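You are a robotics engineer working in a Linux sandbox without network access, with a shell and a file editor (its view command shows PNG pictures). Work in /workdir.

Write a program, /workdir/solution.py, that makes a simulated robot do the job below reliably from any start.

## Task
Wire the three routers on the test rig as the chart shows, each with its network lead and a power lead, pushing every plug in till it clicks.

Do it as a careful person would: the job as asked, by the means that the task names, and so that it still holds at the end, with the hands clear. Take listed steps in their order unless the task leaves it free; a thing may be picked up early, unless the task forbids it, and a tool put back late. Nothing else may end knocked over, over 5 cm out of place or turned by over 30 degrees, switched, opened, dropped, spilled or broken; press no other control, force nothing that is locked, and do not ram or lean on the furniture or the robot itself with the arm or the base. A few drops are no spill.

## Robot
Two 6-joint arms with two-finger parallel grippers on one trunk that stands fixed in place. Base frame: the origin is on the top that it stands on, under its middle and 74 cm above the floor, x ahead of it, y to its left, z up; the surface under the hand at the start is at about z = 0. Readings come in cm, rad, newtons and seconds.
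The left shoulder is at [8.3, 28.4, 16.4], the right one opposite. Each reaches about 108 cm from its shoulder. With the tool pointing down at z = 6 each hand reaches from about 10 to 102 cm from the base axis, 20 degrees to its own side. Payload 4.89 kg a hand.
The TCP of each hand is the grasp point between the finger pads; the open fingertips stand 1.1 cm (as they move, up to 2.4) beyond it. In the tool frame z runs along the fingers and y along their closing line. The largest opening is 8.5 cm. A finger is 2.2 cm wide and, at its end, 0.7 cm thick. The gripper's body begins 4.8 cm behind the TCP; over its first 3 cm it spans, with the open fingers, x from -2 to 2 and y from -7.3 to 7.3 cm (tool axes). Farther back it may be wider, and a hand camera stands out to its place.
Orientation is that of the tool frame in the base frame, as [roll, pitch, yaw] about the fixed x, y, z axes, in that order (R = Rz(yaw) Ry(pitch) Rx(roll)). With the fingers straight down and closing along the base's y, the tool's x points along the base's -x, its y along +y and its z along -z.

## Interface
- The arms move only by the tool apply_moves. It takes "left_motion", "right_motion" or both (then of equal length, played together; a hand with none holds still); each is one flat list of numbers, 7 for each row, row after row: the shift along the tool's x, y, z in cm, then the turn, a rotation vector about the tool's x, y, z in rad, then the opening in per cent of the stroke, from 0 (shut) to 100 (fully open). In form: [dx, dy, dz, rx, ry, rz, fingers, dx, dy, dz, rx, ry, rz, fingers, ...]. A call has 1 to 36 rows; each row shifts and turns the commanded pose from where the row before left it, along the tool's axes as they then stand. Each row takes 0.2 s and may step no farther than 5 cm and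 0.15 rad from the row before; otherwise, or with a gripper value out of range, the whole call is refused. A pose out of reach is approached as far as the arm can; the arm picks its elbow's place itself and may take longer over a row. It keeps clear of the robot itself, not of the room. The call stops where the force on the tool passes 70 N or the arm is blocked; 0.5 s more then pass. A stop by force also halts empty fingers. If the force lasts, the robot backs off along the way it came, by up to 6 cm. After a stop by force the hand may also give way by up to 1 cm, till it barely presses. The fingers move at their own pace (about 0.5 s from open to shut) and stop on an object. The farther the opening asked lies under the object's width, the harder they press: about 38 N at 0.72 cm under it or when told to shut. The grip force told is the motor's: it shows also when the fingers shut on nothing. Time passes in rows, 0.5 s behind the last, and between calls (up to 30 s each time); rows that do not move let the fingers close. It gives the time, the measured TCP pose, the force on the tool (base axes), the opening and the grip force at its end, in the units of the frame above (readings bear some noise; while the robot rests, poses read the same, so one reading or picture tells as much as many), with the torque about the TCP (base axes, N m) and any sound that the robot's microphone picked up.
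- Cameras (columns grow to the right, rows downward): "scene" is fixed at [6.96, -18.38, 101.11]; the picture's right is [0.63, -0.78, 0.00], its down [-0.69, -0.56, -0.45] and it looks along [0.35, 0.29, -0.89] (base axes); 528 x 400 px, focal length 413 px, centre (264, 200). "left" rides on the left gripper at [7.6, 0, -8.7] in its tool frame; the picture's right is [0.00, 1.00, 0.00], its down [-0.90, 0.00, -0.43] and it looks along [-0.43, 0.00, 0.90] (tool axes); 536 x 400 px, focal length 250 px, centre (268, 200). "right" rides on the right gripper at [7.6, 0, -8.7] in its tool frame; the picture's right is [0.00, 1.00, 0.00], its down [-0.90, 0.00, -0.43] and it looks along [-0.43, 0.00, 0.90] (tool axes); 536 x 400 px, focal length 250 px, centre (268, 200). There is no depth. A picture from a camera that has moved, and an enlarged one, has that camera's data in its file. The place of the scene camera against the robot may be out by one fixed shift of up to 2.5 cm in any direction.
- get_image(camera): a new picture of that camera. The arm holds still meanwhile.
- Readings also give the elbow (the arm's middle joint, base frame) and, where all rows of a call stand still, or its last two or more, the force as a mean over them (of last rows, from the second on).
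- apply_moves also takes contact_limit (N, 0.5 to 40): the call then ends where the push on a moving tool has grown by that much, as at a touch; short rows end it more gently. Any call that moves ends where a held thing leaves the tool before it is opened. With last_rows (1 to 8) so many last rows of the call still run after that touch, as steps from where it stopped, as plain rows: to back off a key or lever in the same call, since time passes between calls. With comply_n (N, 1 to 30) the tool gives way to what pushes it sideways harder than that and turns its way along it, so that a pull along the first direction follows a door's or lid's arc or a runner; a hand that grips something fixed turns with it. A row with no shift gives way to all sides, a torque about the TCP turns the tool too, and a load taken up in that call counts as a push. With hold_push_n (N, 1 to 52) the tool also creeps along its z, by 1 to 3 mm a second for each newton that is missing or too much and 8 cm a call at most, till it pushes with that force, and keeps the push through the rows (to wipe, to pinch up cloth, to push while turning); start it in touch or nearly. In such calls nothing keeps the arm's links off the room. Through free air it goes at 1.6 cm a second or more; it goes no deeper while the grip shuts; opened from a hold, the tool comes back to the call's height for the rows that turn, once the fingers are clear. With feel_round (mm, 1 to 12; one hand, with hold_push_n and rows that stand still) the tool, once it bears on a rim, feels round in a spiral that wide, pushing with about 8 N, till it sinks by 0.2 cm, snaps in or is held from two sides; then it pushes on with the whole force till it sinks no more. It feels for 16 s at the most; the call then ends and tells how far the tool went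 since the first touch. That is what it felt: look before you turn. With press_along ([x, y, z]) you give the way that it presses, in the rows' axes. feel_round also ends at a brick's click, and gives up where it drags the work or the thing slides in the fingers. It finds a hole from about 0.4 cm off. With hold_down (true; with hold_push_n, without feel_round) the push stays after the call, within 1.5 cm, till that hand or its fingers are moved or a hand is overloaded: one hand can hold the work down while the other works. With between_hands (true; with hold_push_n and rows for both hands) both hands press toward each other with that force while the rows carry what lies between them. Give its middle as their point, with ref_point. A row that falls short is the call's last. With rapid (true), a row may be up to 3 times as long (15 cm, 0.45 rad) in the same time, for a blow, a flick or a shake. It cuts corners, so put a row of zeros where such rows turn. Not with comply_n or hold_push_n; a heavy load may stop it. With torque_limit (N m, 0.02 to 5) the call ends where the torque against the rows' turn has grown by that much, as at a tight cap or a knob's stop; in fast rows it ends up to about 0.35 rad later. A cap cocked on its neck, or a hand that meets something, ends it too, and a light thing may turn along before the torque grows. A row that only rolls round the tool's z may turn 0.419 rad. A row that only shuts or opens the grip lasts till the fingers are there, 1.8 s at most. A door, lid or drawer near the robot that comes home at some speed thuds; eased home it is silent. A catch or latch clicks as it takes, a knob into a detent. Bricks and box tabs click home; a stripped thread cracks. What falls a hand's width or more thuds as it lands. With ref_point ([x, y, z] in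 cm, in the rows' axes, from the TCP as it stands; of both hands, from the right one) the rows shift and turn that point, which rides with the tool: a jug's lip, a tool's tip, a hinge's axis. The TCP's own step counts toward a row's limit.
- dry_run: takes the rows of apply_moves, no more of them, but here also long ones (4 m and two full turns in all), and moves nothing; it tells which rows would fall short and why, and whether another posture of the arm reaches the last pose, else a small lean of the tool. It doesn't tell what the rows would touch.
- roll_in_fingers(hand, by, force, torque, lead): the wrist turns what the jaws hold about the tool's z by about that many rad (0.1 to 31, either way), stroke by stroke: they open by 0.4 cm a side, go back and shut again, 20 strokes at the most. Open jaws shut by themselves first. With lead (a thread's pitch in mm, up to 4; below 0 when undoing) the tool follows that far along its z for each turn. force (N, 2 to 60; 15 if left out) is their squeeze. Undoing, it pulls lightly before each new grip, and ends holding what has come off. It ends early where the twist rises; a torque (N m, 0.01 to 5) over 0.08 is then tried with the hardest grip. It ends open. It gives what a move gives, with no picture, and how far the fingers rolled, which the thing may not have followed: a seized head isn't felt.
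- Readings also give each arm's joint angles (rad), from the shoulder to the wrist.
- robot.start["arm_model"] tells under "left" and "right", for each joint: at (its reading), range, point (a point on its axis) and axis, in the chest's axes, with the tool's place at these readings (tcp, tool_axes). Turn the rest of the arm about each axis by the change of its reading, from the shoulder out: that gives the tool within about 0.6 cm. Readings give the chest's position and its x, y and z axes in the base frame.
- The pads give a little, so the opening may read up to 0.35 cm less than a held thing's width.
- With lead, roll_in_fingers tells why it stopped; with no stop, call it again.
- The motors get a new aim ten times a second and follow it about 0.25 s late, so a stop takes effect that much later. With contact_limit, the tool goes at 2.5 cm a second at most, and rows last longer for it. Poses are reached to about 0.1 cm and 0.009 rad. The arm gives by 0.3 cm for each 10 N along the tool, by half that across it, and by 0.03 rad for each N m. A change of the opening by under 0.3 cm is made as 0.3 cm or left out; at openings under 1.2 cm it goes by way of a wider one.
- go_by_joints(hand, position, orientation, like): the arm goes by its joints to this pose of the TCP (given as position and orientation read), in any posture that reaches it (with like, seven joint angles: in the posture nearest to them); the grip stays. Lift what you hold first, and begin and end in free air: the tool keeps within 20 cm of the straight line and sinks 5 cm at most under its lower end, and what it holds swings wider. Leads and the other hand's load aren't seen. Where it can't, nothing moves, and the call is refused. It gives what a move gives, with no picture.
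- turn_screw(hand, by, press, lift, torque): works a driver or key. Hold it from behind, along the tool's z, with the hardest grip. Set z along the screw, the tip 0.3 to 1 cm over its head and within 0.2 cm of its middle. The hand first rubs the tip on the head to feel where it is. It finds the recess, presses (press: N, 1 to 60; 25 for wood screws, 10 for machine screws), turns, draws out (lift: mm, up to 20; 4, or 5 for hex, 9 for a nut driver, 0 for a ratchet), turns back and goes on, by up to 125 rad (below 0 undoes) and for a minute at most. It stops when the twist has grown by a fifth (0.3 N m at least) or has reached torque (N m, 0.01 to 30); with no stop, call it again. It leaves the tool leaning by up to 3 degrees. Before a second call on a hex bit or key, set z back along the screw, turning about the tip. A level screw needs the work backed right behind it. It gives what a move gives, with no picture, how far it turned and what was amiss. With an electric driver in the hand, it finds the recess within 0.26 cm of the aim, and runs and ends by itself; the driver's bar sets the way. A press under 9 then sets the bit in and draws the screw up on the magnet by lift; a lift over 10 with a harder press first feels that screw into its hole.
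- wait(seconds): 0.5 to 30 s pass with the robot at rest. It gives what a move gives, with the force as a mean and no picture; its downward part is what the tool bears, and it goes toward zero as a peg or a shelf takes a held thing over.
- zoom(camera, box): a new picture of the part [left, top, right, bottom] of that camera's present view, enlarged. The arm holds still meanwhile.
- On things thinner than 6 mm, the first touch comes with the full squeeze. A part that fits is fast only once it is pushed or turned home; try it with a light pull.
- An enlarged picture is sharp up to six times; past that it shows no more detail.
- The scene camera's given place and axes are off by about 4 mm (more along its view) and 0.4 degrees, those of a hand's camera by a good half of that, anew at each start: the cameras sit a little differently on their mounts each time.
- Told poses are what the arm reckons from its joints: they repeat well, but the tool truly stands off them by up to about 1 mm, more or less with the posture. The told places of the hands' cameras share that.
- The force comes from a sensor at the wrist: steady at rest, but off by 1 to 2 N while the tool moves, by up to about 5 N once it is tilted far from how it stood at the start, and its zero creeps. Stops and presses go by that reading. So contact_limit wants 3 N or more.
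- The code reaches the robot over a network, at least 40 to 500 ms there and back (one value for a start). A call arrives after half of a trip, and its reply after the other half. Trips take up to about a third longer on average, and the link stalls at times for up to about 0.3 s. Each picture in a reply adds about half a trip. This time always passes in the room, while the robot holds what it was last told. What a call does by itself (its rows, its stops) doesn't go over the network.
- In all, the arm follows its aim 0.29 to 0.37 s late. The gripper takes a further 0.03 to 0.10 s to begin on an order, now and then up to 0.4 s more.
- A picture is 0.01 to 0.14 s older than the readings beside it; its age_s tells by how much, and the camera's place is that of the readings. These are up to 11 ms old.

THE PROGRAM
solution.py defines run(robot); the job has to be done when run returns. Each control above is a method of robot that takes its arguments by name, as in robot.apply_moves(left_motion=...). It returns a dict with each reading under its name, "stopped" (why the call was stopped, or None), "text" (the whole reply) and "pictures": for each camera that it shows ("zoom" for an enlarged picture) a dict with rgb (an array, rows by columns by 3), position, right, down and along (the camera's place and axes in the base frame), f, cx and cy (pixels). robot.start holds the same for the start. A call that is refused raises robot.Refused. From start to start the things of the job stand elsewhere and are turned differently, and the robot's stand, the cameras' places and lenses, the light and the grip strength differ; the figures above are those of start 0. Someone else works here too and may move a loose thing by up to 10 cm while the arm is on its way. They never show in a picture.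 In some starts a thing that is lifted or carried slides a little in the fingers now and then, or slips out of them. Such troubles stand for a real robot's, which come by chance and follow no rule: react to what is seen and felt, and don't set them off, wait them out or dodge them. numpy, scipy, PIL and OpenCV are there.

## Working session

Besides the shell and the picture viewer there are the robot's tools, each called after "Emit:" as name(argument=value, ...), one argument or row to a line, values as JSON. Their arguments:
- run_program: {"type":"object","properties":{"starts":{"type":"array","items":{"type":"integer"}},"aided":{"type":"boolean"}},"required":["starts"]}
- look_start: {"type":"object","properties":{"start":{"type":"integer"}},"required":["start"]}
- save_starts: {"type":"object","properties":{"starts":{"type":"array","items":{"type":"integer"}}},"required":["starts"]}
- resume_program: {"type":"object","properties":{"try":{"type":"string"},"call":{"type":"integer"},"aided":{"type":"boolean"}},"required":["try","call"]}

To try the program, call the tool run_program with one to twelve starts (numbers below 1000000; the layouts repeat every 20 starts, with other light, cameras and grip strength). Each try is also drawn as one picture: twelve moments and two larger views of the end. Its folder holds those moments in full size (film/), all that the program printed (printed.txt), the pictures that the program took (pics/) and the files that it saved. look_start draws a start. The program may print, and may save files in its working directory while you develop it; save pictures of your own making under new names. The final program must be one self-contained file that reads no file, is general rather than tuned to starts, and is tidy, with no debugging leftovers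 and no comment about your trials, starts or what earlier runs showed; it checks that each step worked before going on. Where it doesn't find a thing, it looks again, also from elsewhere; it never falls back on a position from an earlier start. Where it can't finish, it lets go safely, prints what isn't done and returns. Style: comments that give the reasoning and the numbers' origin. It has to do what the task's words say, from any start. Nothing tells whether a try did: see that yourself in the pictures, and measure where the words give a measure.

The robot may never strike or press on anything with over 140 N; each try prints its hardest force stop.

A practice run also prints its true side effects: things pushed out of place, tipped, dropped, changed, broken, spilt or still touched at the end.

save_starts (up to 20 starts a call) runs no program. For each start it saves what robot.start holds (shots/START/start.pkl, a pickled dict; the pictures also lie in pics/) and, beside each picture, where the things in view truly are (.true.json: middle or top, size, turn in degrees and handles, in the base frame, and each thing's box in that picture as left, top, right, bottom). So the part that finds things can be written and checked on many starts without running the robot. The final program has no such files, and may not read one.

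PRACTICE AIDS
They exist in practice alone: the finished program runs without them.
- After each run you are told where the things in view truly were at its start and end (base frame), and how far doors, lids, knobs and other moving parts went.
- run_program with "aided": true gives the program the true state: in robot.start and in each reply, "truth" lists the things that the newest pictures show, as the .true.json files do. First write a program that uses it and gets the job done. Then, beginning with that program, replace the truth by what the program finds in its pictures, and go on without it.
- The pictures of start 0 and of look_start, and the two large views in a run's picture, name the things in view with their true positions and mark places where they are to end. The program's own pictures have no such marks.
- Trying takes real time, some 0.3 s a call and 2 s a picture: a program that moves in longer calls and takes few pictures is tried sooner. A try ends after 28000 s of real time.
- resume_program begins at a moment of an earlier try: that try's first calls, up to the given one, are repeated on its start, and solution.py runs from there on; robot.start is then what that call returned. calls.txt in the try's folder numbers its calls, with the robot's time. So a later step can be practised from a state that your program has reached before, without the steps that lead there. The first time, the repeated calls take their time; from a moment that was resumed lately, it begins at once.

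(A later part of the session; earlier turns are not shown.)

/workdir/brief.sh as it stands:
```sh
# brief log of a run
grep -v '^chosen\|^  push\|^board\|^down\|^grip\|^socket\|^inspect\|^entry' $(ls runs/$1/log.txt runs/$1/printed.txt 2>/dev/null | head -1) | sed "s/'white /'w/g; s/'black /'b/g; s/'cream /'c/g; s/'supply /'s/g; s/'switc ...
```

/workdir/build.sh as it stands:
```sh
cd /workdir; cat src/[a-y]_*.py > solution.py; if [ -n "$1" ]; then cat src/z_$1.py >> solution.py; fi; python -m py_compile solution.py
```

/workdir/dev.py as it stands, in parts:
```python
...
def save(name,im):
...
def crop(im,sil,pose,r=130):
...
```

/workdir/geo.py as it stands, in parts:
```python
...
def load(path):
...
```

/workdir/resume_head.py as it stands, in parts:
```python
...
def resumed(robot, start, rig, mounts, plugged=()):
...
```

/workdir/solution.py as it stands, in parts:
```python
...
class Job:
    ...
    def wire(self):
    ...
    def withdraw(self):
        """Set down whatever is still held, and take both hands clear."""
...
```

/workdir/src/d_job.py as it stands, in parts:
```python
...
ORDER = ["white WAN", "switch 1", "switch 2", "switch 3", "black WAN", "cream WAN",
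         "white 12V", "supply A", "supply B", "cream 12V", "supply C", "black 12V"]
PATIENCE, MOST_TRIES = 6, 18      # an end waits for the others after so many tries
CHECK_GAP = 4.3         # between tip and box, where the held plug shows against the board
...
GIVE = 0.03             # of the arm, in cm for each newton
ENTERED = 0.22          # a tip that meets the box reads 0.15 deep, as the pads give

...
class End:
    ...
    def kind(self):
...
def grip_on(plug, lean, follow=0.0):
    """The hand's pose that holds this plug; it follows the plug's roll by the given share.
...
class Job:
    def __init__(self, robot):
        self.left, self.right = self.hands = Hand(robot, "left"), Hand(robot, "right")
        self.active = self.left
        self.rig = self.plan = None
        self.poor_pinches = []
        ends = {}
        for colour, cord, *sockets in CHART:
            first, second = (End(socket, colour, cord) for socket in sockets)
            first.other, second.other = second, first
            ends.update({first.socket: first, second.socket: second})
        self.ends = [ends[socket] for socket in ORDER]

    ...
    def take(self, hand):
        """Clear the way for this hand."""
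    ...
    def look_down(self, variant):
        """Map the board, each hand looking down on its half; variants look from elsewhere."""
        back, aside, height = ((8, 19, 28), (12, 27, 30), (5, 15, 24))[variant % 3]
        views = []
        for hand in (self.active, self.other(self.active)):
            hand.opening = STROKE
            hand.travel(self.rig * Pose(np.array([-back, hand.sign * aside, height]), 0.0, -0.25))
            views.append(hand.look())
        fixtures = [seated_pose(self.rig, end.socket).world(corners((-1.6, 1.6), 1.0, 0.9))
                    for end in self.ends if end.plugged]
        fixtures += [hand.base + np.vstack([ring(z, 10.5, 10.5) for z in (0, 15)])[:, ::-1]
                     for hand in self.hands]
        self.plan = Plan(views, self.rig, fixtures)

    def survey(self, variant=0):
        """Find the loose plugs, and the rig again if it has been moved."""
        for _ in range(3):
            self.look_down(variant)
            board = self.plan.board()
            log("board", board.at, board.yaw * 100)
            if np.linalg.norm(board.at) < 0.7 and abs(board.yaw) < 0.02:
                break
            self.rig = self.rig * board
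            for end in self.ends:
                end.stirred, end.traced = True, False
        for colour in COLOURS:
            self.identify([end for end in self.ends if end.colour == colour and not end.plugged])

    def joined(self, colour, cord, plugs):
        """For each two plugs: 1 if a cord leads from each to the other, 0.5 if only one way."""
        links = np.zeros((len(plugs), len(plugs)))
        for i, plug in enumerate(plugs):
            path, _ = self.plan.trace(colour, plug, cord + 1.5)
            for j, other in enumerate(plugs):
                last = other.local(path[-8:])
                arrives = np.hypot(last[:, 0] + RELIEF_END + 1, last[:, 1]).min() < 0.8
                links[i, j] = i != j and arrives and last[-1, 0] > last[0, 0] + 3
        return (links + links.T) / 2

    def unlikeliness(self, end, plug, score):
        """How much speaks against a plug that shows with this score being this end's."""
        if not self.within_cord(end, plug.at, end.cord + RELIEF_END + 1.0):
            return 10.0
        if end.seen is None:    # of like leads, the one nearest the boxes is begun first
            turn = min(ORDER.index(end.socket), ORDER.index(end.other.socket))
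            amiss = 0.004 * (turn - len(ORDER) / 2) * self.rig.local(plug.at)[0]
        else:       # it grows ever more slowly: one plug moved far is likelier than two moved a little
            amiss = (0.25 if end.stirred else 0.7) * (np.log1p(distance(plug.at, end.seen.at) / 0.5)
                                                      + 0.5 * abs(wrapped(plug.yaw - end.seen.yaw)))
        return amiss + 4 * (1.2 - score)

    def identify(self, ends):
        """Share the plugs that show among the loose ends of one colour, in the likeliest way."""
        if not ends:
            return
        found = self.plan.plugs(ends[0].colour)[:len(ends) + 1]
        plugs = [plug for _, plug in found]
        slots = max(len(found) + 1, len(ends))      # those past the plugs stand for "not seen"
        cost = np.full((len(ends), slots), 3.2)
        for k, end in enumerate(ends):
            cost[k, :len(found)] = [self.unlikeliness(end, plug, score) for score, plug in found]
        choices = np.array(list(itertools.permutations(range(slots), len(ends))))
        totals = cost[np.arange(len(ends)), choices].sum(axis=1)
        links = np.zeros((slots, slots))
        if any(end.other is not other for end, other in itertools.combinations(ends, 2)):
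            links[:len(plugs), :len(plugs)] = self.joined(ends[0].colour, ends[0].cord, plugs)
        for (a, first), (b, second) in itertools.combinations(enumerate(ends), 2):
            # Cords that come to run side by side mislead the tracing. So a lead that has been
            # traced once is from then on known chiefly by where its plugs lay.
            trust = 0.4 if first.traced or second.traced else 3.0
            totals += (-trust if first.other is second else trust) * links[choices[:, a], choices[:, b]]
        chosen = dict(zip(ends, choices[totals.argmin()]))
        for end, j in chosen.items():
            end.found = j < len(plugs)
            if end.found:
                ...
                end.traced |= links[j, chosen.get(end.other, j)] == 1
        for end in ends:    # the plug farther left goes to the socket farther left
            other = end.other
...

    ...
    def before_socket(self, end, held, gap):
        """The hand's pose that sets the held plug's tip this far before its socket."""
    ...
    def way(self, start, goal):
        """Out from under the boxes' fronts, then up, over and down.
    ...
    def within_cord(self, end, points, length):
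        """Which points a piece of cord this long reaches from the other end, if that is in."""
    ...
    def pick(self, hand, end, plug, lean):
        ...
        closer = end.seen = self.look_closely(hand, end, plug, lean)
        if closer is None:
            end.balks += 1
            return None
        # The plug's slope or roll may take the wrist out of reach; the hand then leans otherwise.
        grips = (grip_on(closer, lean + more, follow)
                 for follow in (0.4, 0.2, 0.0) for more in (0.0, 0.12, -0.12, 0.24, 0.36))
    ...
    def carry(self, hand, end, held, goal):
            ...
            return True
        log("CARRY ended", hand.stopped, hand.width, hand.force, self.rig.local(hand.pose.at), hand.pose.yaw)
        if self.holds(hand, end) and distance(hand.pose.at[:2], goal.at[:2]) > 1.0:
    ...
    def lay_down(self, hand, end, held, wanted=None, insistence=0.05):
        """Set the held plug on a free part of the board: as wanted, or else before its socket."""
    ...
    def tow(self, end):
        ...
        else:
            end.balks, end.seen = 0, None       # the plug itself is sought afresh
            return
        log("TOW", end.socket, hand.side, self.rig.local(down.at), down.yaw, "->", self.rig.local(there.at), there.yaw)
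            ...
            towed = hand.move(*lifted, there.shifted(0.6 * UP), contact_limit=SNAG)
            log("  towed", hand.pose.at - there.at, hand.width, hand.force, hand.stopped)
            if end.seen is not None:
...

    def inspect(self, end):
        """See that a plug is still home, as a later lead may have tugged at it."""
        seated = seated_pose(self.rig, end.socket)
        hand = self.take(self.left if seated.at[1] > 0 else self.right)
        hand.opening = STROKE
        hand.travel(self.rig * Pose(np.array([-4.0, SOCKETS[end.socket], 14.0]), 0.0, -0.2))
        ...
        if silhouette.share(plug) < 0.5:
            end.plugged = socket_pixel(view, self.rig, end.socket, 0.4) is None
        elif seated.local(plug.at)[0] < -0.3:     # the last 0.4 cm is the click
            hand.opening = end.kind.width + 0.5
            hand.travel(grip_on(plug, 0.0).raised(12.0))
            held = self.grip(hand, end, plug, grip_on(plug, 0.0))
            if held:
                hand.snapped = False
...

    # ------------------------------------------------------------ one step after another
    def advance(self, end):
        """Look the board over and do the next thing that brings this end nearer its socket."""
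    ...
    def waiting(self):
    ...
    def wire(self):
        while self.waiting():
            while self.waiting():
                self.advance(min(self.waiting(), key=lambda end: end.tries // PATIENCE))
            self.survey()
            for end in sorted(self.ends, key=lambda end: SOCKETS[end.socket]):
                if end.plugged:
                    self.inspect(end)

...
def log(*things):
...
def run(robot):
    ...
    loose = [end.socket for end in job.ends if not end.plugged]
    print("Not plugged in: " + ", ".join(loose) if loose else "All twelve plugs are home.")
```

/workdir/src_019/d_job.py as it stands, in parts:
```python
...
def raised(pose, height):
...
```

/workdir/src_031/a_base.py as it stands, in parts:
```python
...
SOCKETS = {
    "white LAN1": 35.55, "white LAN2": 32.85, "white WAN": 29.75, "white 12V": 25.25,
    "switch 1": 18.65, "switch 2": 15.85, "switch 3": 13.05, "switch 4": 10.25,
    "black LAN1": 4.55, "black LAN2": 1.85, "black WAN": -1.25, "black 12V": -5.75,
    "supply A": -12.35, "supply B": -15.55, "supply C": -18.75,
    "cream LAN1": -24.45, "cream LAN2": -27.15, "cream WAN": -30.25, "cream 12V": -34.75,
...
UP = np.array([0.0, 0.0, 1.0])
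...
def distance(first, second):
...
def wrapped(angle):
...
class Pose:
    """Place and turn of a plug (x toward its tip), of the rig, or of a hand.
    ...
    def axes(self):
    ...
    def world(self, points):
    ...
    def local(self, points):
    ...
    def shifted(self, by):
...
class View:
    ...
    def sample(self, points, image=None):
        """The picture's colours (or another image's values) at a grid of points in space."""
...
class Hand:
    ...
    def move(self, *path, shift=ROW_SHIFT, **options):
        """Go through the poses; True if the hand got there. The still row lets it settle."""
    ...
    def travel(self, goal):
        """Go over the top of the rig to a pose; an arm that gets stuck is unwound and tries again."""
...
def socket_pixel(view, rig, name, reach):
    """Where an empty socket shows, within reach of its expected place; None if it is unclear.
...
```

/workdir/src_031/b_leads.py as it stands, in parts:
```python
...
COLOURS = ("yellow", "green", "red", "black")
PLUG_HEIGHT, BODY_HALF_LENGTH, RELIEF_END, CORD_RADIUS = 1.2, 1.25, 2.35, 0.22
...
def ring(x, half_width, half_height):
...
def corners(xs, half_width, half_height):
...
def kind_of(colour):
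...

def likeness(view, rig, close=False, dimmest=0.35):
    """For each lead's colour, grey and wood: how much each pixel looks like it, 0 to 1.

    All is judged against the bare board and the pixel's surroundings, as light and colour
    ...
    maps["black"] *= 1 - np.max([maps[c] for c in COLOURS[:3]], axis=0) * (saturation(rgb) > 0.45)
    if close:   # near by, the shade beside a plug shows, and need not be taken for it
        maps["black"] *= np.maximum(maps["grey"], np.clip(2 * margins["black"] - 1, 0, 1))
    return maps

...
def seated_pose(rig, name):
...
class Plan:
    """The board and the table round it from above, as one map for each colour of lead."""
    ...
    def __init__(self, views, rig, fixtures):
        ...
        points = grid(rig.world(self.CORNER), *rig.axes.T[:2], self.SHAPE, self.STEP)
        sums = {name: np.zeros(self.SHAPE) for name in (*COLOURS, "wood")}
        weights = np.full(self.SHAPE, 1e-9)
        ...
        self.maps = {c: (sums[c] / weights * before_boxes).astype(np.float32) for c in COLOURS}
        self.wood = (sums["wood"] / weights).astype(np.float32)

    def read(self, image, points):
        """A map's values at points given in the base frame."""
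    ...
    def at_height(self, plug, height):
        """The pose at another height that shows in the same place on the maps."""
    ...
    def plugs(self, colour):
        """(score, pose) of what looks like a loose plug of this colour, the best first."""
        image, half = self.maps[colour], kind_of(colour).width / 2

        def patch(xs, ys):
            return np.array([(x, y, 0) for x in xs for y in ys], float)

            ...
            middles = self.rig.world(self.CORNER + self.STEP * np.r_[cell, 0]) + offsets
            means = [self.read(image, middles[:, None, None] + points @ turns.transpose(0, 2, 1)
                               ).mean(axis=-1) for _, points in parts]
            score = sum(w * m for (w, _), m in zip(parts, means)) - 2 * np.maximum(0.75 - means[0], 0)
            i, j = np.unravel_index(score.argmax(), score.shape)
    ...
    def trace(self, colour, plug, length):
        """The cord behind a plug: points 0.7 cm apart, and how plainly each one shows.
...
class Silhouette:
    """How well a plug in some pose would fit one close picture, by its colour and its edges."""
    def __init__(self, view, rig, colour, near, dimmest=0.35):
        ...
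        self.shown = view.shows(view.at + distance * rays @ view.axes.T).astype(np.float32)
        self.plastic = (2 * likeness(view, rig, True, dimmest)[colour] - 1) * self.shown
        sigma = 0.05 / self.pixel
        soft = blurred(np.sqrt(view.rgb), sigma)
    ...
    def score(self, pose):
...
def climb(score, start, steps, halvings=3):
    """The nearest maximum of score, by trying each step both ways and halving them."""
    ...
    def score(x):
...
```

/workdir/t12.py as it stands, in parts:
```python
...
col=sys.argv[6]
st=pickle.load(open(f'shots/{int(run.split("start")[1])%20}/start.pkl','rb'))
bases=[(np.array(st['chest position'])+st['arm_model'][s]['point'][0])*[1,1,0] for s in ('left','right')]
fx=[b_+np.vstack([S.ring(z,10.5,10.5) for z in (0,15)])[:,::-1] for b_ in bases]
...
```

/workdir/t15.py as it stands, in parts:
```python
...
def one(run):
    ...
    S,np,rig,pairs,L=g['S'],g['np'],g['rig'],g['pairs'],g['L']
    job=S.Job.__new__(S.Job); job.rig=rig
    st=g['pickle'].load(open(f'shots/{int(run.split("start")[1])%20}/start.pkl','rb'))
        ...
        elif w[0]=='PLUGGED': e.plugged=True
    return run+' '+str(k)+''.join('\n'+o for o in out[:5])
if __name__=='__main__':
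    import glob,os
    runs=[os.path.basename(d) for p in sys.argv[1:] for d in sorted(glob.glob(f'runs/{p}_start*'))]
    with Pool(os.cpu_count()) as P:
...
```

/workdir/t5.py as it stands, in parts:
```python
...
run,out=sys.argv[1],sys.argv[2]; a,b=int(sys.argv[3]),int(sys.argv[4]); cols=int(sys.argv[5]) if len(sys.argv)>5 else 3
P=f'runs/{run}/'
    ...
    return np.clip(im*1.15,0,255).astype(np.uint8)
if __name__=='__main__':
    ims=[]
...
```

View /workdir/view/out.png

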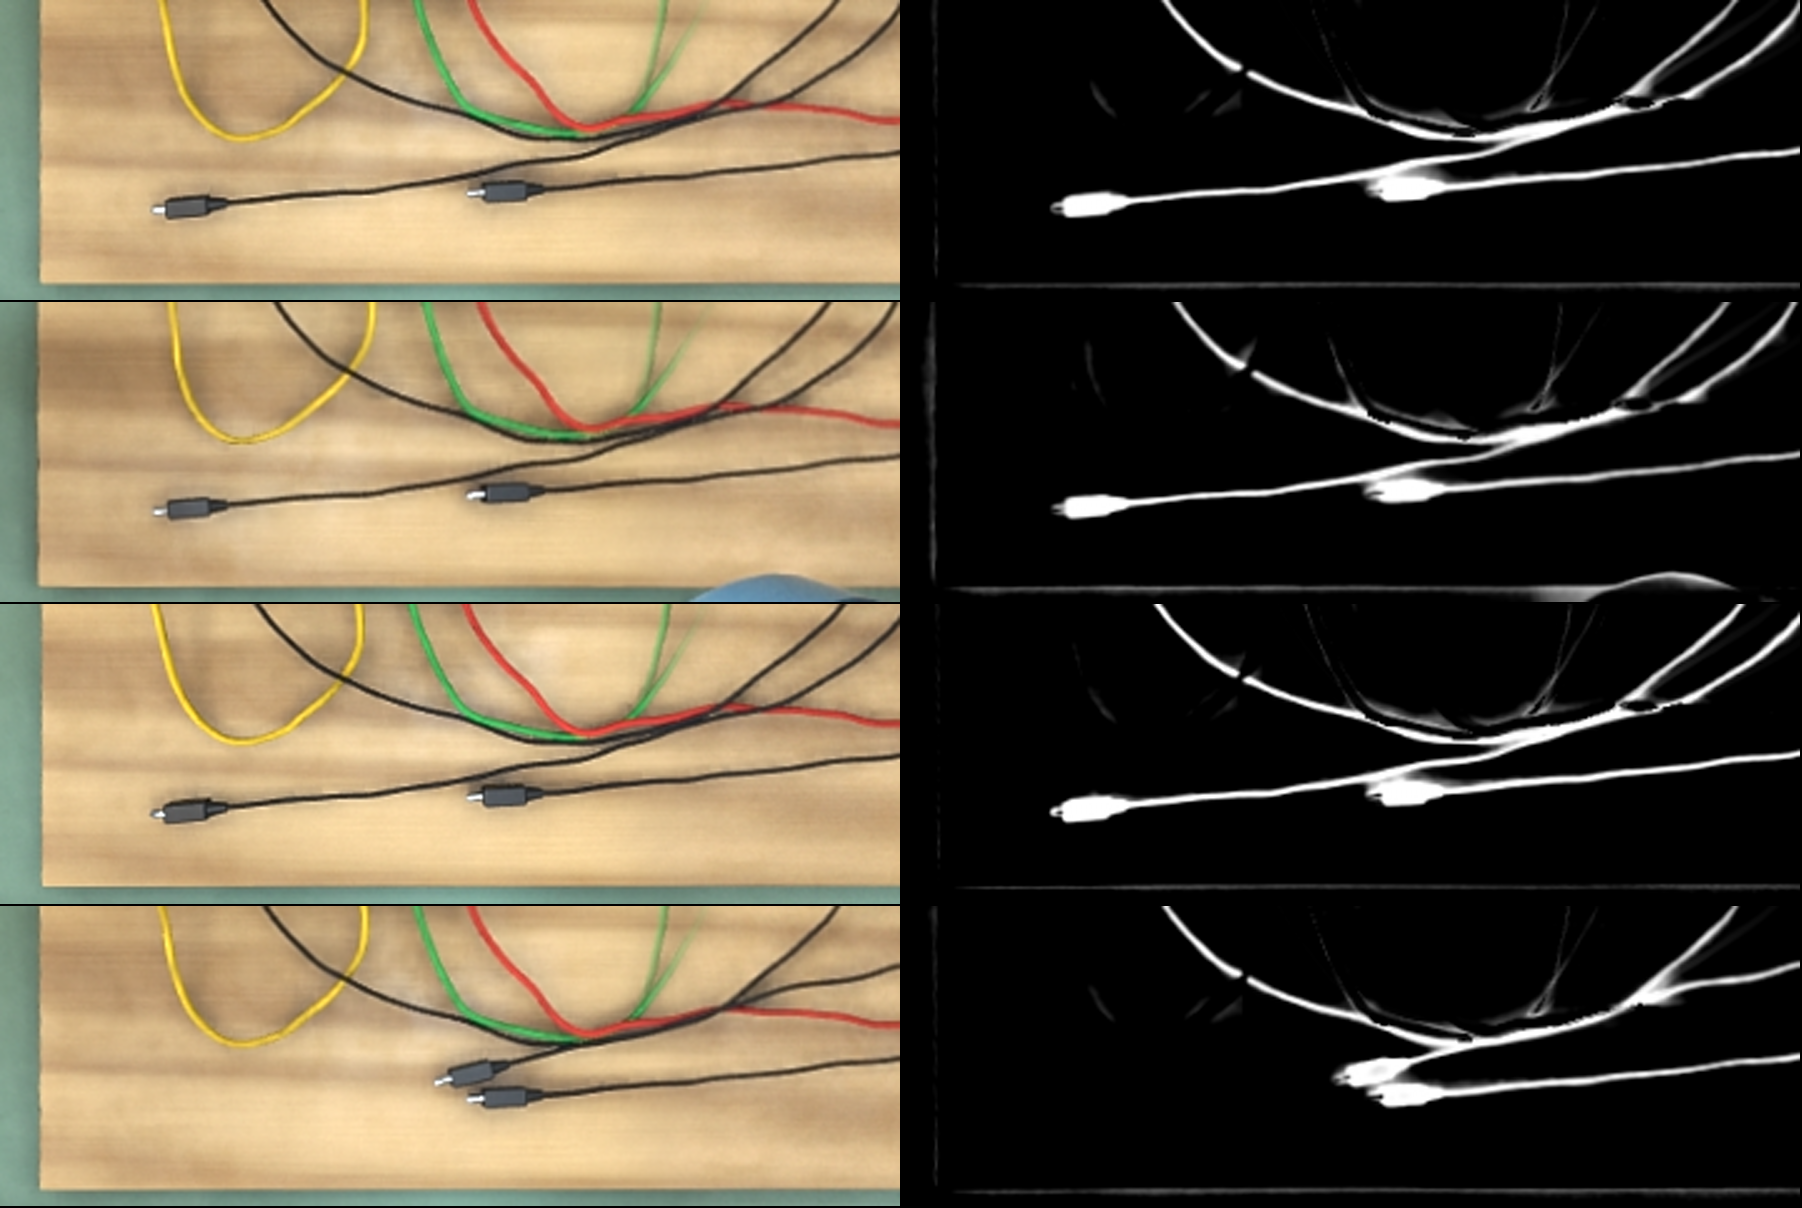

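```bash
cd /workdir && cat > t16.py <<'EOF'
# features of true and false black plug candidates
import sys, re, ast
from multiprocessing import Pool
def one(run):
    g={}
    sys.argv=['x',run,'x','0','99','3']
    exec(open('t5.py').read().split("if __name__")[0],g)
    S,np,rig,pairs,L=g['S'],g['np'],g['rig'],g['pairs'],g['L']
    st=g['pickle'].load(open(f'shots/{int(run.split("start")[1])%20}/start.pkl','rb'))
    bases=[(np.array(st['chest position'])+st['arm_model'][s]['point'][0])*[1,1,0] for s in ('left','right')]
    fx=[b+np.vstack([S.ring(z,10.5,10.5) for z in (0,15)])[:,::-1] for b in bases]
    sv=[l for l in L if l.startswith('survey')]; out=[]
    for k,l in enumerate(sv):
        if k<len(sv)-8 and k: continue
        d=ast.literal_eval(l[l.index('{'):])
        views=[v for _,v in pairs[k]]
        plan=S.Plan(views,rig,fx); maps=[S.likeness(v,rig,True) for v in views]; sil={}
        for s,p in plan.plugs('black'):
            q=rig.local(p.at)
            if q[0]>-2.5 or s<0.8: continue
            i=int(np.argmin([S.distance(v.at,p.at) for v in views])); v=views[i]
            body=p.world(np.array([[(x,y,0.4) for x in np.linspace(-1,1,5) for y in np.linspace(-.4,.4,4)]]))
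            f=[v.sample(body,maps[i]['black']).mean(),v.sample(body,maps[i]['grey']).mean()]
            sl=S.Silhouette(v,rig,'black',p)
            x,top=S.climb(lambda x:sl.score(S.Pose(p.world([x[0],x[1],0]),p.yaw+x[2])),np.zeros(3),np.diag([.3,.2,.1]),1)
            logged=any(w and n.split()[0]=='supply' or w and '12V' in n for n,w in d.items() if w and np.hypot(q[0]-w[0],q[1]-w[1])<1)
            out.append((run,k,round(q[0],1),round(q[1],1),logged,s,*f,top))
    return out
if __name__=='__main__':
    import glob,os,pickle
    runs=[os.path.basename(d) for p in sys.argv[1:] for d in sorted(glob.glob(f'runs/{p}_start*'))]
    with Pool(2) as P: R=sum(P.map(one,runs),[])
    pickle.dump(R,open('/tmp/feat.pkl','wb'))
EOF
time OMP_NUM_THREADS=1 python t16.py 032 031 && python - <<'EOF'
import pickle,numpy as np
R=pickle.load(open('/tmp/feat.pkl','rb'))
f=lambda r:f'{r[0]} {r[1]} ({r[2]},{r[3]}) {r[4]} s={r[5]:.2f} black={r[6]:.2f} grey={r[7]:.2f} sil={r[8]:.1f}'
T=[r for r in R if r[4]];F=[r for r in R if not r[4]]
print(len(T),len(F))
for k,n in ((5,'s'),(6,'black'),(7,'grey'),(8,'sil')):
    print(n,'logged',np.percentile([r[k] for r in T],[0,1,2,5,50]).round(2),'others',np.percentile([r[k] for r in F],[50,90,95,99,100]).round(2))
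print('low logged');[print(f(r)) for r in sorted(T,key=lambda r:r[8])[:10]]
print('high others');[print(f(r)) for r in sorted(F,key=lambda r:-r[8])[:14]]
EOF
```

```text
765 55
s logged [1.08 1.2  1.24 1.28 1.36] others [1.08 1.21 1.31 1.35 1.35]
black logged [0.25 0.65 0.69 0.77 0.92] others [0.32 0.85 0.97 1.   1.  ]
grey logged [0.14 0.56 0.64 0.74 0.91] others [0.26 0.95 1.   1.   1.  ]
sil logged [-0.21  1.86  2.1   2.32  3.75] others [0.06 3.33 4.68 5.12 5.16]
low logged
031_start33 20 (-15.1,1.4) True s=1.08 black=0.28 grey=0.19 sil=-0.2
031_start33 21 (-15.0,1.6) True s=1.08 black=0.25 grey=0.17 sil=-0.0
031_start39 14 (-8.6,-35.2) True s=1.28 black=0.66 grey=0.56 sil=1.1
032_start113 19 (-15.2,3.0) True s=1.21 black=0.38 grey=0.14 sil=1.1
031_start33 17 (-9.4,-34.9) True s=1.24 black=0.70 grey=0.63 sil=1.4
032_start113 20 (-15.0,2.5) True s=1.19 black=0.71 grey=0.56 sil=1.7
031_start33 19 (-15.0,1.6) True s=1.21 black=0.69 grey=0.52 sil=1.8
032_start113 18 (-15.2,2.9) True s=1.20 black=0.58 grey=0.42 sil=1.9
032_start105 12 (-8.9,-34.3) True s=1.32 black=0.77 grey=0.72 sil=1.9
031_start33 19 (-8.5,-23.2) True s=1.31 black=0.88 grey=0.88 sil=1.9
high others
032_start113 20 (-18.3,9.7) False s=1.18 black=1.00 grey=1.00 sil=5.2
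032_start113 18 (-18.5,9.8) False s=1.15 black=0.95 grey=0.96 sil=5.1
032_start113 22 (-17.3,13.6) False s=1.35 black=1.00 grey=1.00 sil=4.7
032_start113 19 (-18.4,9.8) False s=1.17 black=1.00 grey=1.00 sil=4.7
032_start113 21 (-17.0,12.1) False s=1.23 black=0.96 grey=0.98 sil=4.7
031_start33 21 (-19.2,28.8) False s=1.34 black=0.84 grey=0.85 sil=3.4
031_start33 19 (-19.1,28.7) False s=1.30 black=0.85 grey=0.85 sil=3.2
031_start33 20 (-19.2,28.8) False s=1.34 black=0.82 grey=0.83 sil=3.1
032_start103 14 (-16.1,-4.2) False s=1.06 black=0.42 grey=0.29 sil=3.1
032_start113 23 (-15.2,2.9) False s=1.09 black=0.59 grey=0.46 sil=2.2
031_start33 22 (-37.0,11.2) False s=1.22 black=0.85 grey=1.00 sil=2.0
032_start113 16 (-15.0,2.3) False s=1.20 black=0.61 grey=0.49 sil=1.9
032_start101 13 (-15.6,-5.8) False s=1.04 black=0.36 grey=0.37 sil=1.8
032_start113 22 (-15.3,3.5) False s=1.04 black=0.52 grey=0.35 sil=1.8
real	2m17.389s
user	4m6.661s
sys	0m4.144s
```

```bash
cd /workdir && python - <<'EOF'
def edit(p,pairs):
    s=open(p).read()
    for a,b in pairs:
        assert s.count(a)==1,(a,s.count(a)); s=s.replace(a,b)
    open(p,'w').write(s)
edit('src/b_leads.py',[
('''def likeness(view, rig, close=False, dimmest=0.35):
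    """For each lead's colour, grey and wood: how much each pixel looks like it, 0 to 1.
''','''def likeness(view, rig, dimmest=0.35):
    """For each lead's colour, black plastic and wood: how much each pixel looks like it, 0 to 1.
'''),
('''    if close:   # near by, the shade beside a plug shows, and need not be taken for it
        maps["black"] *= np.maximum(maps["grey"], np.clip(2 * margins["black"] - 1, 0, 1))
''','''    # What is too broad to blur into the wood, as a thin cord does, can be told from shade.
    maps["black plastic"] = maps["black"] * np.maximum(maps["grey"], np.clip(2 * margins["black"] - 1, 0, 1))
'''),
('''for name in (*COLOURS, "wood")}''','''for name in (*COLOURS, "black plastic", "wood")}'''),
('''        self.wood = (sums["wood"] / weights).astype(np.float32)
''','''        self.black_plastic = (sums["black plastic"] / weights * before_boxes).astype(np.float32)
        self.wood = (sums["wood"] / weights).astype(np.float32)
'''),
('''        image, half = self.maps[colour], kind_of(colour).width / 2
''','''        image, half = self.maps[colour], kind_of(colour).width / 2
        # Two black cords and the shade between them are as broad as a plug.
        bodies = 0.4 * image + 0.6 * self.black_plastic if colour == "black" else image
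'''),
('''            means = [self.read(image, middles[:, None, None] + points @ turns.transpose(0, 2, 1)
                               ).mean(axis=-1) for _, points in parts]
''','''            means = [self.read(image if k else bodies,
                               middles[:, None, None] + points @ turns.transpose(0, 2, 1)).mean(axis=-1)
                     for k, (_, points) in enumerate(parts)]
'''),
('''        self.plastic = (2 * likeness(view, rig, True, dimmest)[colour] - 1) * self.shown
''','''        plastic = likeness(view, rig, dimmest)["black plastic" if colour == "black" else colour]
        self.plastic = (2 * plastic - 1) * self.shown
'''),
])
p='src/d_job.py'; s=open(p).read()
a=s.index('    def joined(self'); b=s.index('        for end in ends:    # the plug farther left')
s=s[:a]+'''    def joined(self, colour, cord, plugs):
        """For each two plugs: 1 if a cord leads from each to the other, 0.5 if only one way."""
        links = np.zeros((len(plugs), len(plugs)))
        for i, plug in enumerate(plugs):
            path, _ = self.plan.trace(colour, plug, cord + 1.5)
            for j, other in enumerate(plugs):
                last = self.plan.at_height(other, path[0, 2]).local(path[-10:])
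                arrives = np.hypot(last[:, 0] + RELIEF_END + 1, last[:, 1]).min() < 0.8
                links[i, j] = i != j and arrives and last[-1, 0] > last[0, 0] + 3
        return (links + links.T) / 2

    def unlikeliness(self, end, plug, score):
        """How much speaks against this being the end's plug; a plain plug scores 1.3."""
        if not self.within_cord(end, plug.at, end.cord + RELIEF_END + 1.0):
            return 10.0
        amiss = 4 * (1.2 - score) + 2 * sum(distance(plug.at, at) < 1.5 for at in self.doubts)
        if end.seen is None:    # of like leads, the one nearest the boxes is begun first
            turn = min(ORDER.index(end.socket), ORDER.index(end.other.socket))
            return amiss + 0.004 * (turn - len(ORDER) / 2) * self.rig.local(plug.at)[0]
        shift, swing = distance(plug.at, end.seen.at), abs(wrapped(plug.yaw - end.seen.yaw))
        if end.traced and shift < 0.8 and swing < 0.25:     # it lies just as it did
            return amiss - 2
        # One plug that has moved far is likelier than two that have moved a little.
        return amiss + (0.25 if end.stirred else 0.7) * (np.log1p(shift / 0.5) + 0.5 * swing)

    def identify(self, ends):
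        """Share the plugs that show among the loose ends of one colour, in the likeliest way."""
        if not ends:
            return
        found = self.plan.plugs(ends[0].colour)[:len(ends) + 2]
        seated = [end.other for end in ends if end.other.plugged]
        plugs = [seated_pose(self.rig, end.socket) for end in seated] + [plug for _, plug in found]
        # Each end takes a slot: a seated one its own, a loose one a plug or one for "not seen".
        slots = len(seated) + max(len(found) + 1, len(ends))
        choices = np.array([(*range(len(seated)), *choice) for choice in
                            itertools.permutations(range(len(seated), slots), len(ends))])
        totals = np.zeros(len(choices))
        for end, taken in zip(ends, choices.T[len(seated):]):
            cost = np.full(slots, NOT_SEEN)
            cost[len(seated):len(plugs)] = [self.unlikeliness(end, plug, score) for score, plug in found]
            totals += cost[taken]
        links = np.zeros((slots, slots))
        if ends[0].colour == "black":       # the only colour with several leads
            links[:len(plugs), :len(plugs)] = self.joined("black", ends[0].cord, plugs)
        for (first, a), (second, b) in itertools.combinations(zip(seated + ends, choices.T), 2):
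            # Cords that come to run side by side mislead the tracing. So a lead that has been
            # traced once is from then on known chiefly by where its plugs lay.
            trust = 0.5 if first.traced or second.traced else 4.0
            totals += (-trust if first.other is second else trust) * links[a, b]
        chosen = dict(zip(seated + ends, choices[totals.argmin()]))
        for end in ends:
            end.found = chosen[end] < len(plugs)
            if end.found:
                end.seen, end.stirred = plugs[chosen[end]], False
            if links[chosen[end], chosen[end.other]] == 1:
                end.traced = end.other.traced = True
'''+s[b:]
open(p,'w').write(s)
edit(p,[
('''ENTERED = 0.22 ''','''NOT_SEEN = 3.2          # as unlikely as a plug that has jumped right across the board
ENTERED = 0.22 '''),
('''        self.poor_pinches = []
''','''        self.doubts = []        # places where a close look did not bear out a plug
        self.poor_pinches = []  # places where a cord could not be towed
        self.tugged = False     # has a cord caught since the seated plugs were last inspected?
'''),
('''        if closer is None:
            end.balks += 1
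            return None
''','''        if closer is None:
            self.doubts.append(plug.at)
            end.balks = 1
            return None
'''),
('''        log("CARRY ended"''','''        self.tugged = True
        log("CARRY ended"'''),
('''            end.balks, end.seen = 0, None       # the plug itself is sought afresh
''','''            end.balks, end.seen, self.doubts = 0, None, []      # the plug itself is sought afresh
'''),
('''            log("  towed"''','''            self.tugged |= not towed
            log("  towed"'''),
('''            end.plugged = socket_pixel(view, self.rig, end.socket, 0.4) is None
''','''            if socket_pixel(view, self.rig, end.socket, 0.4) is not None:   # it has come out
                end.plugged, end.stirred, end.other.stirred = False, True, True
                end.seen = seated.shifted(-3.0 * (self.rig.axes[:, 0] + UP))
'''),
('''    # ------------------------------------------------------------ one step after another
''','''    def inspect_all(self):
        self.survey()
        for end in sorted(self.ends, key=lambda end: SOCKETS[end.socket]):
            if end.plugged:
                self.inspect(end)
        self.tugged = False

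    # ------------------------------------------------------------ one step after another
'''),
('''            while self.waiting():
                self.advance(min(self.waiting(), key=lambda end: end.tries // PATIENCE))
            self.survey()
            for end in sorted(self.ends, key=lambda end: SOCKETS[end.socket]):
                if end.plugged:
                    self.inspect(end)
''','''            self.advance(min(self.waiting(), key=lambda end: end.tries // PATIENCE))
            if self.tugged or not self.waiting():
                self.inspect_all()
'''),
])
EOF
grep -n "def inspect_all" -A8 src/d_job.py
```

```text
659:    def inspect_all(self):
660-        self.survey()
661-        for end in sorted(self.ends, key=lambda end: SOCKETS[end.socket]):
662-            if end.plugged:
663-                self.inspect(end)
664-        self.tugged = False
665-
666-    # ------------------------------------------------------------ one step after another
667-    def advance(self, end):
```

```bash
cd /workdir && python - <<'EOF'
def edit(p,pairs):
    s=open(p).read()
    for a,b in pairs:
        assert s.count(a)==1,(a,s.count(a)); s=s.replace(a,b)
    open(p,'w').write(s)
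edit('src/d_job.py',[
('''    def survey(self, variant=0):
        """Find the loose plugs, and the rig again if it has been moved."""
''','''    def map_board(self, variant=0):
        """Map the board, and find the rig again if it has been moved."""
'''),
('''        """Map the board, each hand looking down on its half; variants look from elsewhere."""
''','''        """Each hand looks down on its half of the board; variants look from elsewhere."""
'''),
('''                end.stirred, end.traced = True, False
        for colour''','''                end.stirred, end.traced = True, False

    def survey(self, variant):
        """Find the loose plugs."""
        self.map_board(variant)
        for colour'''),
('''        self.survey()
        for end in sorted''','''        self.map_board()
        for end in sorted'''),
('max(len(found) + 1, len(ends))','max(len(found) + 2, len(ends))'),
])
s=open('t15.py').read()
s=s.replace("job.rig=rig","job.rig=rig; job.doubts=[]")
s=s.replace("            k+=1\n","            k+=1\n")
s=s.replace("    return run+' '+str(k)+","""    for e in job.ends: e.plugged=True
    fx=[S.seated_pose(rig,e.socket).world(S.corners((-1.6,1.6),1.0,0.9)) for e in job.ends]
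    job.plan=S.Plan([v for _,v in pairs[-1]],rig,fx)
    N=['white 12V','supply A','black 12V','supply B','supply C','cream 12V']
    Lk=job.joined('black',48.,[S.seated_pose(rig,n) for n in N])
    fin=' '.join(f'{i}{j}:{Lk[i,j]}' for i in range(6) for j in range(i+1,6) if Lk[i,j])
    return run+' '+str(k)+' final '+fin+""")
open('t15.py','w').write(s)
EOF
sh build.sh; time OMP_NUM_THREADS=1 python t15.py 032 031 030 | head -70
```

```text
032_start101 16 final 01:1.0 23:1.0 45:1.0
032_start103 17 final 01:0.5 23:0.5 45:1.0
032_start105 15 final 01:1.0 23:0.5 45:1.0
032_start106 15 final 01:1.0 23:0.5 45:1.0
032_start107 13 final 01:1.0 23:0.5 35:0.5 45:1.0
032_start108 15 final 01:1.0 23:0.5 45:1.0
  4 black 12V log (-19.5, 20.1, 95) now None
032_start109 13 final 01:0.5 23:1.0 45:1.0
032_start113 24 final 01:1.0 25:1.0
  18 supply C log (-15.0, 2.5, 105) now [-18.5   9.8]
  19 supply C log (-15.1, 2.5, 105) now [-18.4   9.7]
  20 supply C log (-15.0, 2.6, 105) now [-18.3   9.7]
  21 supply C log (-3.2, -23.9, 15) now [-18.3   9.7]
  21 black 12V log (-18.3, 9.7, 95) now [-17.   11.9]
032_start117 19 final 01:0.5 23:0.5 45:1.0
032_start118 14 final 01:0.5 23:0.5 35:0.5 45:1.0
032_start119 17 final 01:1.0 23:0.5 45:1.0
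032_start120 13 final 01:1.0 23:0.5 35:0.5 45:1.0
031_start33 24 final 01:1.0 23:0.5 45:1.0
  19 black 12V log (-15.0, 1.6, 105) now [-19.2  28.8]
  20 black 12V log (-15.1, 1.4, 105) now [-19.2  28.8]
  21 black 12V log (-15.2, 1.9, 105) now [-19.2  28.8]
031_start37 17 final 01:0.5 23:0.5 45:1.0
031_start38 14 final 01:1.0 23:0.5 45:1.0
031_start39 17 final 01:1.0 23:1.0 45:1.0
031_start40 13 final 01:1.0 23:1.0 45:1.0
031_start43 17 final 01:1.0 23:0.5 45:1.0
031_start46 15 final 01:0.5 23:1.0 45:1.0
031_start47 13 final 01:0.5 23:0.5 45:1.0
031_start48 15 final 01:1.0 23:1.0 45:1.0
031_start49 13 final 01:0.5 23:0.5 35:0.5 45:1.0
030_start12 15 final 01:1.0 23:0.5 45:1.0
030_start14 17 final 01:1.0 23:0.5 45:1.0
030_start15 17 final 01:0.5 23:0.5 45:1.0
030_start16 16 final 01:1.0 23:1.0 45:1.0
  1 black 12V log (-19.7, 21.0, 95) now None
030_start22 17 final 01:1.0 23:0.5 35:0.5 45:1.0
030_start25 15 final 01:0.5 23:1.0 45:1.0
real	3m50.683s
user	7m31.488s
sys	0m3.595s
```

```bash
cd /workdir && python t12.py 032_start108 3 5 black; cp view/out.png view/o1.png; python t12.py 030_start16 1 2 black; python - <<'EOF'
from PIL import Image
a,b=Image.open('/workdir/view/o1.png'),Image.open('/workdir/view/out.png')
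c=Image.new('RGB',(a.width,a.height+b.height)); c.paste(a,(0,0)); c.paste(b,(0,a.height)); c.resize((c.width*2//3,c.height*2//3)).save('/workdir/view/out.png')
EOF
```

```text
3 survey switch 2 0 0  [(1.35, -19.2, -31.3, -90), (1.33, -16.2, 31.1, 90), (1.33, -23.1, 27.9, 95), (1.33, -22.2, -24.2, -90), (1.31, -15.9, -21.1, -90)]
4 survey switch 3 0 0  [(1.34, -16.2, 31.1, 90), (1.33, -22.2, -24.2, -90), (1.32, -23.3, 28.2, 95), (1.32, -19.2, -31.3, -90), (1.31, -15.9, -21.1, -90)]
1 survey white WAN 0 0  [(1.35, -22.4, 28.1, 90), (1.32, -22.4, -24.1, -90), (1.32, -16.2, 31.1, 90), (1.32, -16.2, -21.1, -90), (1.28, -19.4, -31.1, -90)]
```

View /workdir/view/out.png

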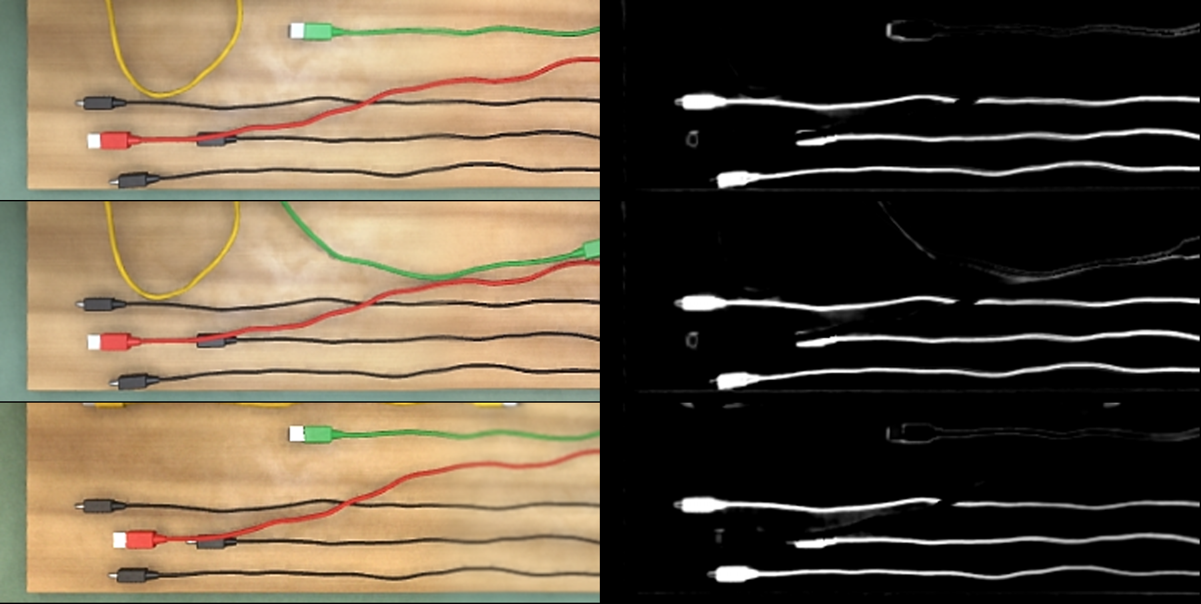

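```bash
cd /workdir && python - <<'EOF'
def edit(p,pairs):
    s=open(p).read()
    for a,b in pairs:
        assert s.count(a)==1,(a,s.count(a)); s=s.replace(a,b)
    open(p,'w').write(s)
edit('src/d_job.py',[
('''        self.tugged = False     # has''','''        self.crossed = None     # two black plugs found to be in each other's sockets
        self.tugged = False     # has'''),
('''    def inspect(self, end):
        """See that a plug is still home, as a later lead may have tugged at it."""
        seated = seated_pose(self.rig, end.socket)
        hand = self.take(self.left if seated.at[1] > 0 else self.right)
''','''    # ------------------------------------------------------------ checking the work
    def hand_for(self, plug):
        return self.take(self.left if plug.at[1] > 0 else self.right)

    def grip_seated(self, hand, end, plug):
        hand.opening = end.kind.width + 0.5
        grip = grip_on(plug, 0.0)
        return self.grip(hand, end, plug, grip) if hand.travel(grip.raised(12.0)) else None

    def inspect(self, end):
        """See that a plug is still home, as a later lead may have tugged at it."""
        seated = seated_pose(self.rig, end.socket)
        hand = self.hand_for(seated)
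'''),
('''            hand.opening = end.kind.width + 0.5
            hand.travel(grip_on(plug, 0.0).raised(12.0))
            held = self.grip(hand, end, plug, grip_on(plug, 0.0))
''','''            held = self.grip_seated(hand, end, plug)
'''),
('''        self.tugged = False

''','''        self.tugged = False

    def crossed_plugs(self):
        """Two black plugs that are in each other's sockets, going by their cords; or None."""
        ends = [end for end in self.ends if end.colour == "black"]
        links = self.joined("black", ends[0].cord, [seated_pose(self.rig, end.socket) for end in ends])
        rightly = [links[i, ends.index(end.other)] > 0 for i, end in enumerate(ends)]
        for i, j in np.argwhere(links == 1):
            if not (rightly[i] or rightly[j]):
                return ends[j], ends[i].other
        return None

    def unplug(self, end, rightful):
        """Pull the plug out of this end's socket and lay it down as the other end's."""
        seated = seated_pose(self.rig, end.socket)
        hand = self.hand_for(seated)
        held = self.grip_seated(hand, end, seated)
        if held:
            hand.move(self.before_socket(end, held, CHECK_GAP), shift=0.3)
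            end.plugged = False
            self.lay_down(hand, rightful, held)
        return bool(held)

    def check_wiring(self):
        """The black leads look alike, so their cords are followed once more; a fault has to
        show from two viewpoints before any plug is pulled."""
        self.crossed = self.crossed_plugs()
        if self.crossed:
            self.map_board(variant=2)
            self.crossed = self.crossed_plugs()
        log("WIRING", self.crossed and [end.socket for end in self.crossed])
        if self.crossed and all(end.tries < PATIENCE for end in self.crossed):
            if self.unplug(*self.crossed):
                self.map_board()
                self.unplug(*self.crossed[::-1])

'''),
('''                self.inspect_all()
''','''                self.inspect_all()
            if all(end.plugged for end in self.ends):
                self.check_wiring()
'''),
('''    print("Not plugged in: " + ", ".join(loose) if loose else "All twelve plugs are home.")
''','''    if loose:
        print("Not plugged in:", ", ".join(loose))
    elif job.crossed:
        print("In each other's sockets:", ", ".join(end.socket for end in job.crossed))
    else:
        print("All twelve plugs are home.")
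'''),
])
EOF
sh build.sh; cat resume_head.py; tail -8 runs/032_start113/calls.txt | cut -c1-150; head -3 runs/032_start113/log.txt; grep '^socket' runs/032_start113/log.txt | tail -3
```

```text
import pickle


def resumed(robot, start, rig, mounts, plugged=()):
    first = pickle.load(open(f"/workdir/shots/{start}/start.pkl", "rb"))
    now = robot.start
    robot.start = first
    job = Job(robot)
    for hand, mount in zip(job.hands, mounts):
        hand.note(now)
        hand.mount = np.array(mount) * [1, 1, 1, .001, .001, .001]
        hand.opening = STROKE if hand.width > 3 else 0.0
    job.rig = Pose(np.array([rig[0], rig[1], 0.0]), np.radians(rig[2]))
    for end in job.ends:
        end.plugged = end.socket in plugged
    return job
744 1358.7 s zoom
745 1360.5 s apply_moves
746 1360.6 s zoom
747 1362.6 s apply_moves
748 1362.7 s zoom
749 1364.7 s apply_moves
750 1364.8 s zoom
751 1368.3 s apply_moves
right 55 [39.68 -12.70 0.00] 0.67 [-0.01 0.01 0.17] [-0.98 -2.57 -0.28]
left 49 [39.69 -12.79 0.00] 0.63 [0.36 -0.10 -0.08] [2.25 -0.93 -3.13]
board [0.00 0.19 0.00] 0.25
socket supply C [-0.00 0.01 -0.00]
socket black 12V [0.06 0.02 0.00]
socket supply B [-0.04 -0.03 0.00]
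```

Emit:
save_starts(
  starts=[113],
)

```text
shots/113: start.pkl, pics/000_scene.true.json, pics/000_right.true.json, pics/000_left.true.json
```

```bash
cd /workdir && sh build.sh && cat resume_head.py >> solution.py && cat >> solution.py <<'EOF'


def run(robot):
    job = resumed(robot, 113, (39.69, -12.79, 0.63), ([0.36, -0.10, -0.08, 2.25, -0.93, -3.13], [-0.01, 0.01, 0.17, -0.98, -2.57, -0.28]), ORDER)
    job.map_board()
    job.check_wiring()
    job.wire()
    job.withdraw()
    print([e.socket for e in job.ends if not e.plugged], job.crossed)
EOF
```

```text
(no output)
```

Emit:
resume_program(
  try="032_start113",
  call=751,
)

```text
start 113: the program ran to its end; ended at 1614 s after 133 calls; force stops 0; side effects: none; picture: runs/034_start113/film.png
truly, at the start (base frame, cm): yellow network lead middle [33.0, 0.1, 1.7]; yellow network plug middle [32.9, 17.4, 2.0], turned 1.0 degrees; yellow network plug middle [33.2, -17.1, 2.0], turned -179.0 degrees; green network lead middle [30.0, -19.9, 1.7]; green network plug middle [29.8, -1.1, 2.0], turned 1.0 degrees; green network plug middle [30.2, -38.6, 2.0], turned -179.0 degrees; red network lead middle [26.8, -12.9, 1.7]; red network plug middle [26.5, 16.8, 2.0], turned 1.0 degrees; red network plug middle [27.0, -42.7, 2.0], turned -179.0 degrees; black power lead middle [23.4, -7.9, 1.6]; black power plug middle [23.3, 18.1, 2.0], turned 1.0 degrees; black power plug middle [23.7, -34.0, 2.0], turned -179.0 degrees; black power lead middle [20.3, -18.0, 1.6]; black power plug middle [20.1, 8.1, 2.0], turned 1.0 degrees; black power plug middle [20.6, -44.1, 2.0], turned -179.0 degrees; black power lead middle [17.3, -11.0, 1.6]
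truly, at the end (base frame, cm): yellow network lead middle [29.4, 11.4, 3.2]; yellow network plug middle [38.3, 17.0, 4.8], turned -90.0 degrees; yellow network plug middle [38.4, 5.8, 4.8], turned -87.0 degrees; green network lead middle [29.3, -5.8, 3.1]; green network plug middle [38.4, 3.1, 4.8], turned -89.0 degrees; green network plug middle [38.6, -14.1, 4.8], turned -89.0 degrees; red network lead middle [28.5, -20.8, 2.8]; red network plug middle [38.4, 0.2, 4.8], turned -88.0 degrees; red network plug middle [38.8, -42.9, 4.8], turned -92.0 degrees; black power lead middle [28.5, -6.5, 2.9]; black power plug middle [38.1, 12.4, 4.8], turned -88.0 degrees; black power plug middle [38.5, -25.1, 4.8], turned -91.0 degrees; black power lead middle [29.5, -28.8, 3.7]; black power plug middle [38.5, -28.3, 4.7], turned -89.0 degrees; black power plug middle [38.4, -18.5, 4.7], turned -89.0 degrees; black power lead middle [25.8, -38.6, 2.8]
[] None
```

```bash
cd /workdir && sh build.sh; sh brief.sh 034_start113 170 | grep -v 'raw held'; ls runs/034_start113/film | tail -4; python - <<'EOF'
from PIL import Image
import glob
im=Image.open('/workdir/runs/034_start113/film.png'); print(im.size)
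w,h=im.size
im.crop((0,int(h*0.55),w,h)).save('/workdir/view/out.png')
EOF
```

```text
WIRING [b12V,sC]
lay down at [-8.50 -16.50 2.00] 0.01 0.51
lay down at [-8.50 -4.50 2.00] 0.01 0.34
survey supply C 0 0 {sC:(-9.2,-14.8,-60),b12V:(-8.6,-4.0,50)}
close supply C right 0.00 [30.64 -27.70 2.00] -1.05 -> [30.61 -27.76 2.19] -1.06 -0.10 roll 0.00 score 10.11 8.07 0.96
PLUGGED supply C 0.93 [-1.40 -0.60 -3.30]
survey black 12V 0 0 {b12V:(-7.3,-7.8,65)}
close black 12V right 0.00 [32.47 -20.58 2.00] 1.13 -> [32.27 -20.72 2.57] 0.98 -0.38 roll 0.18 score 10.23 6.52 0.88
PLUGGED black 12V 0.87 [-1.40 -0.50 -2.90]
WIRING None
08_917s.png
09_1132s.png
10_1326s.png
11_1614s.png
(1280, 1000)
```

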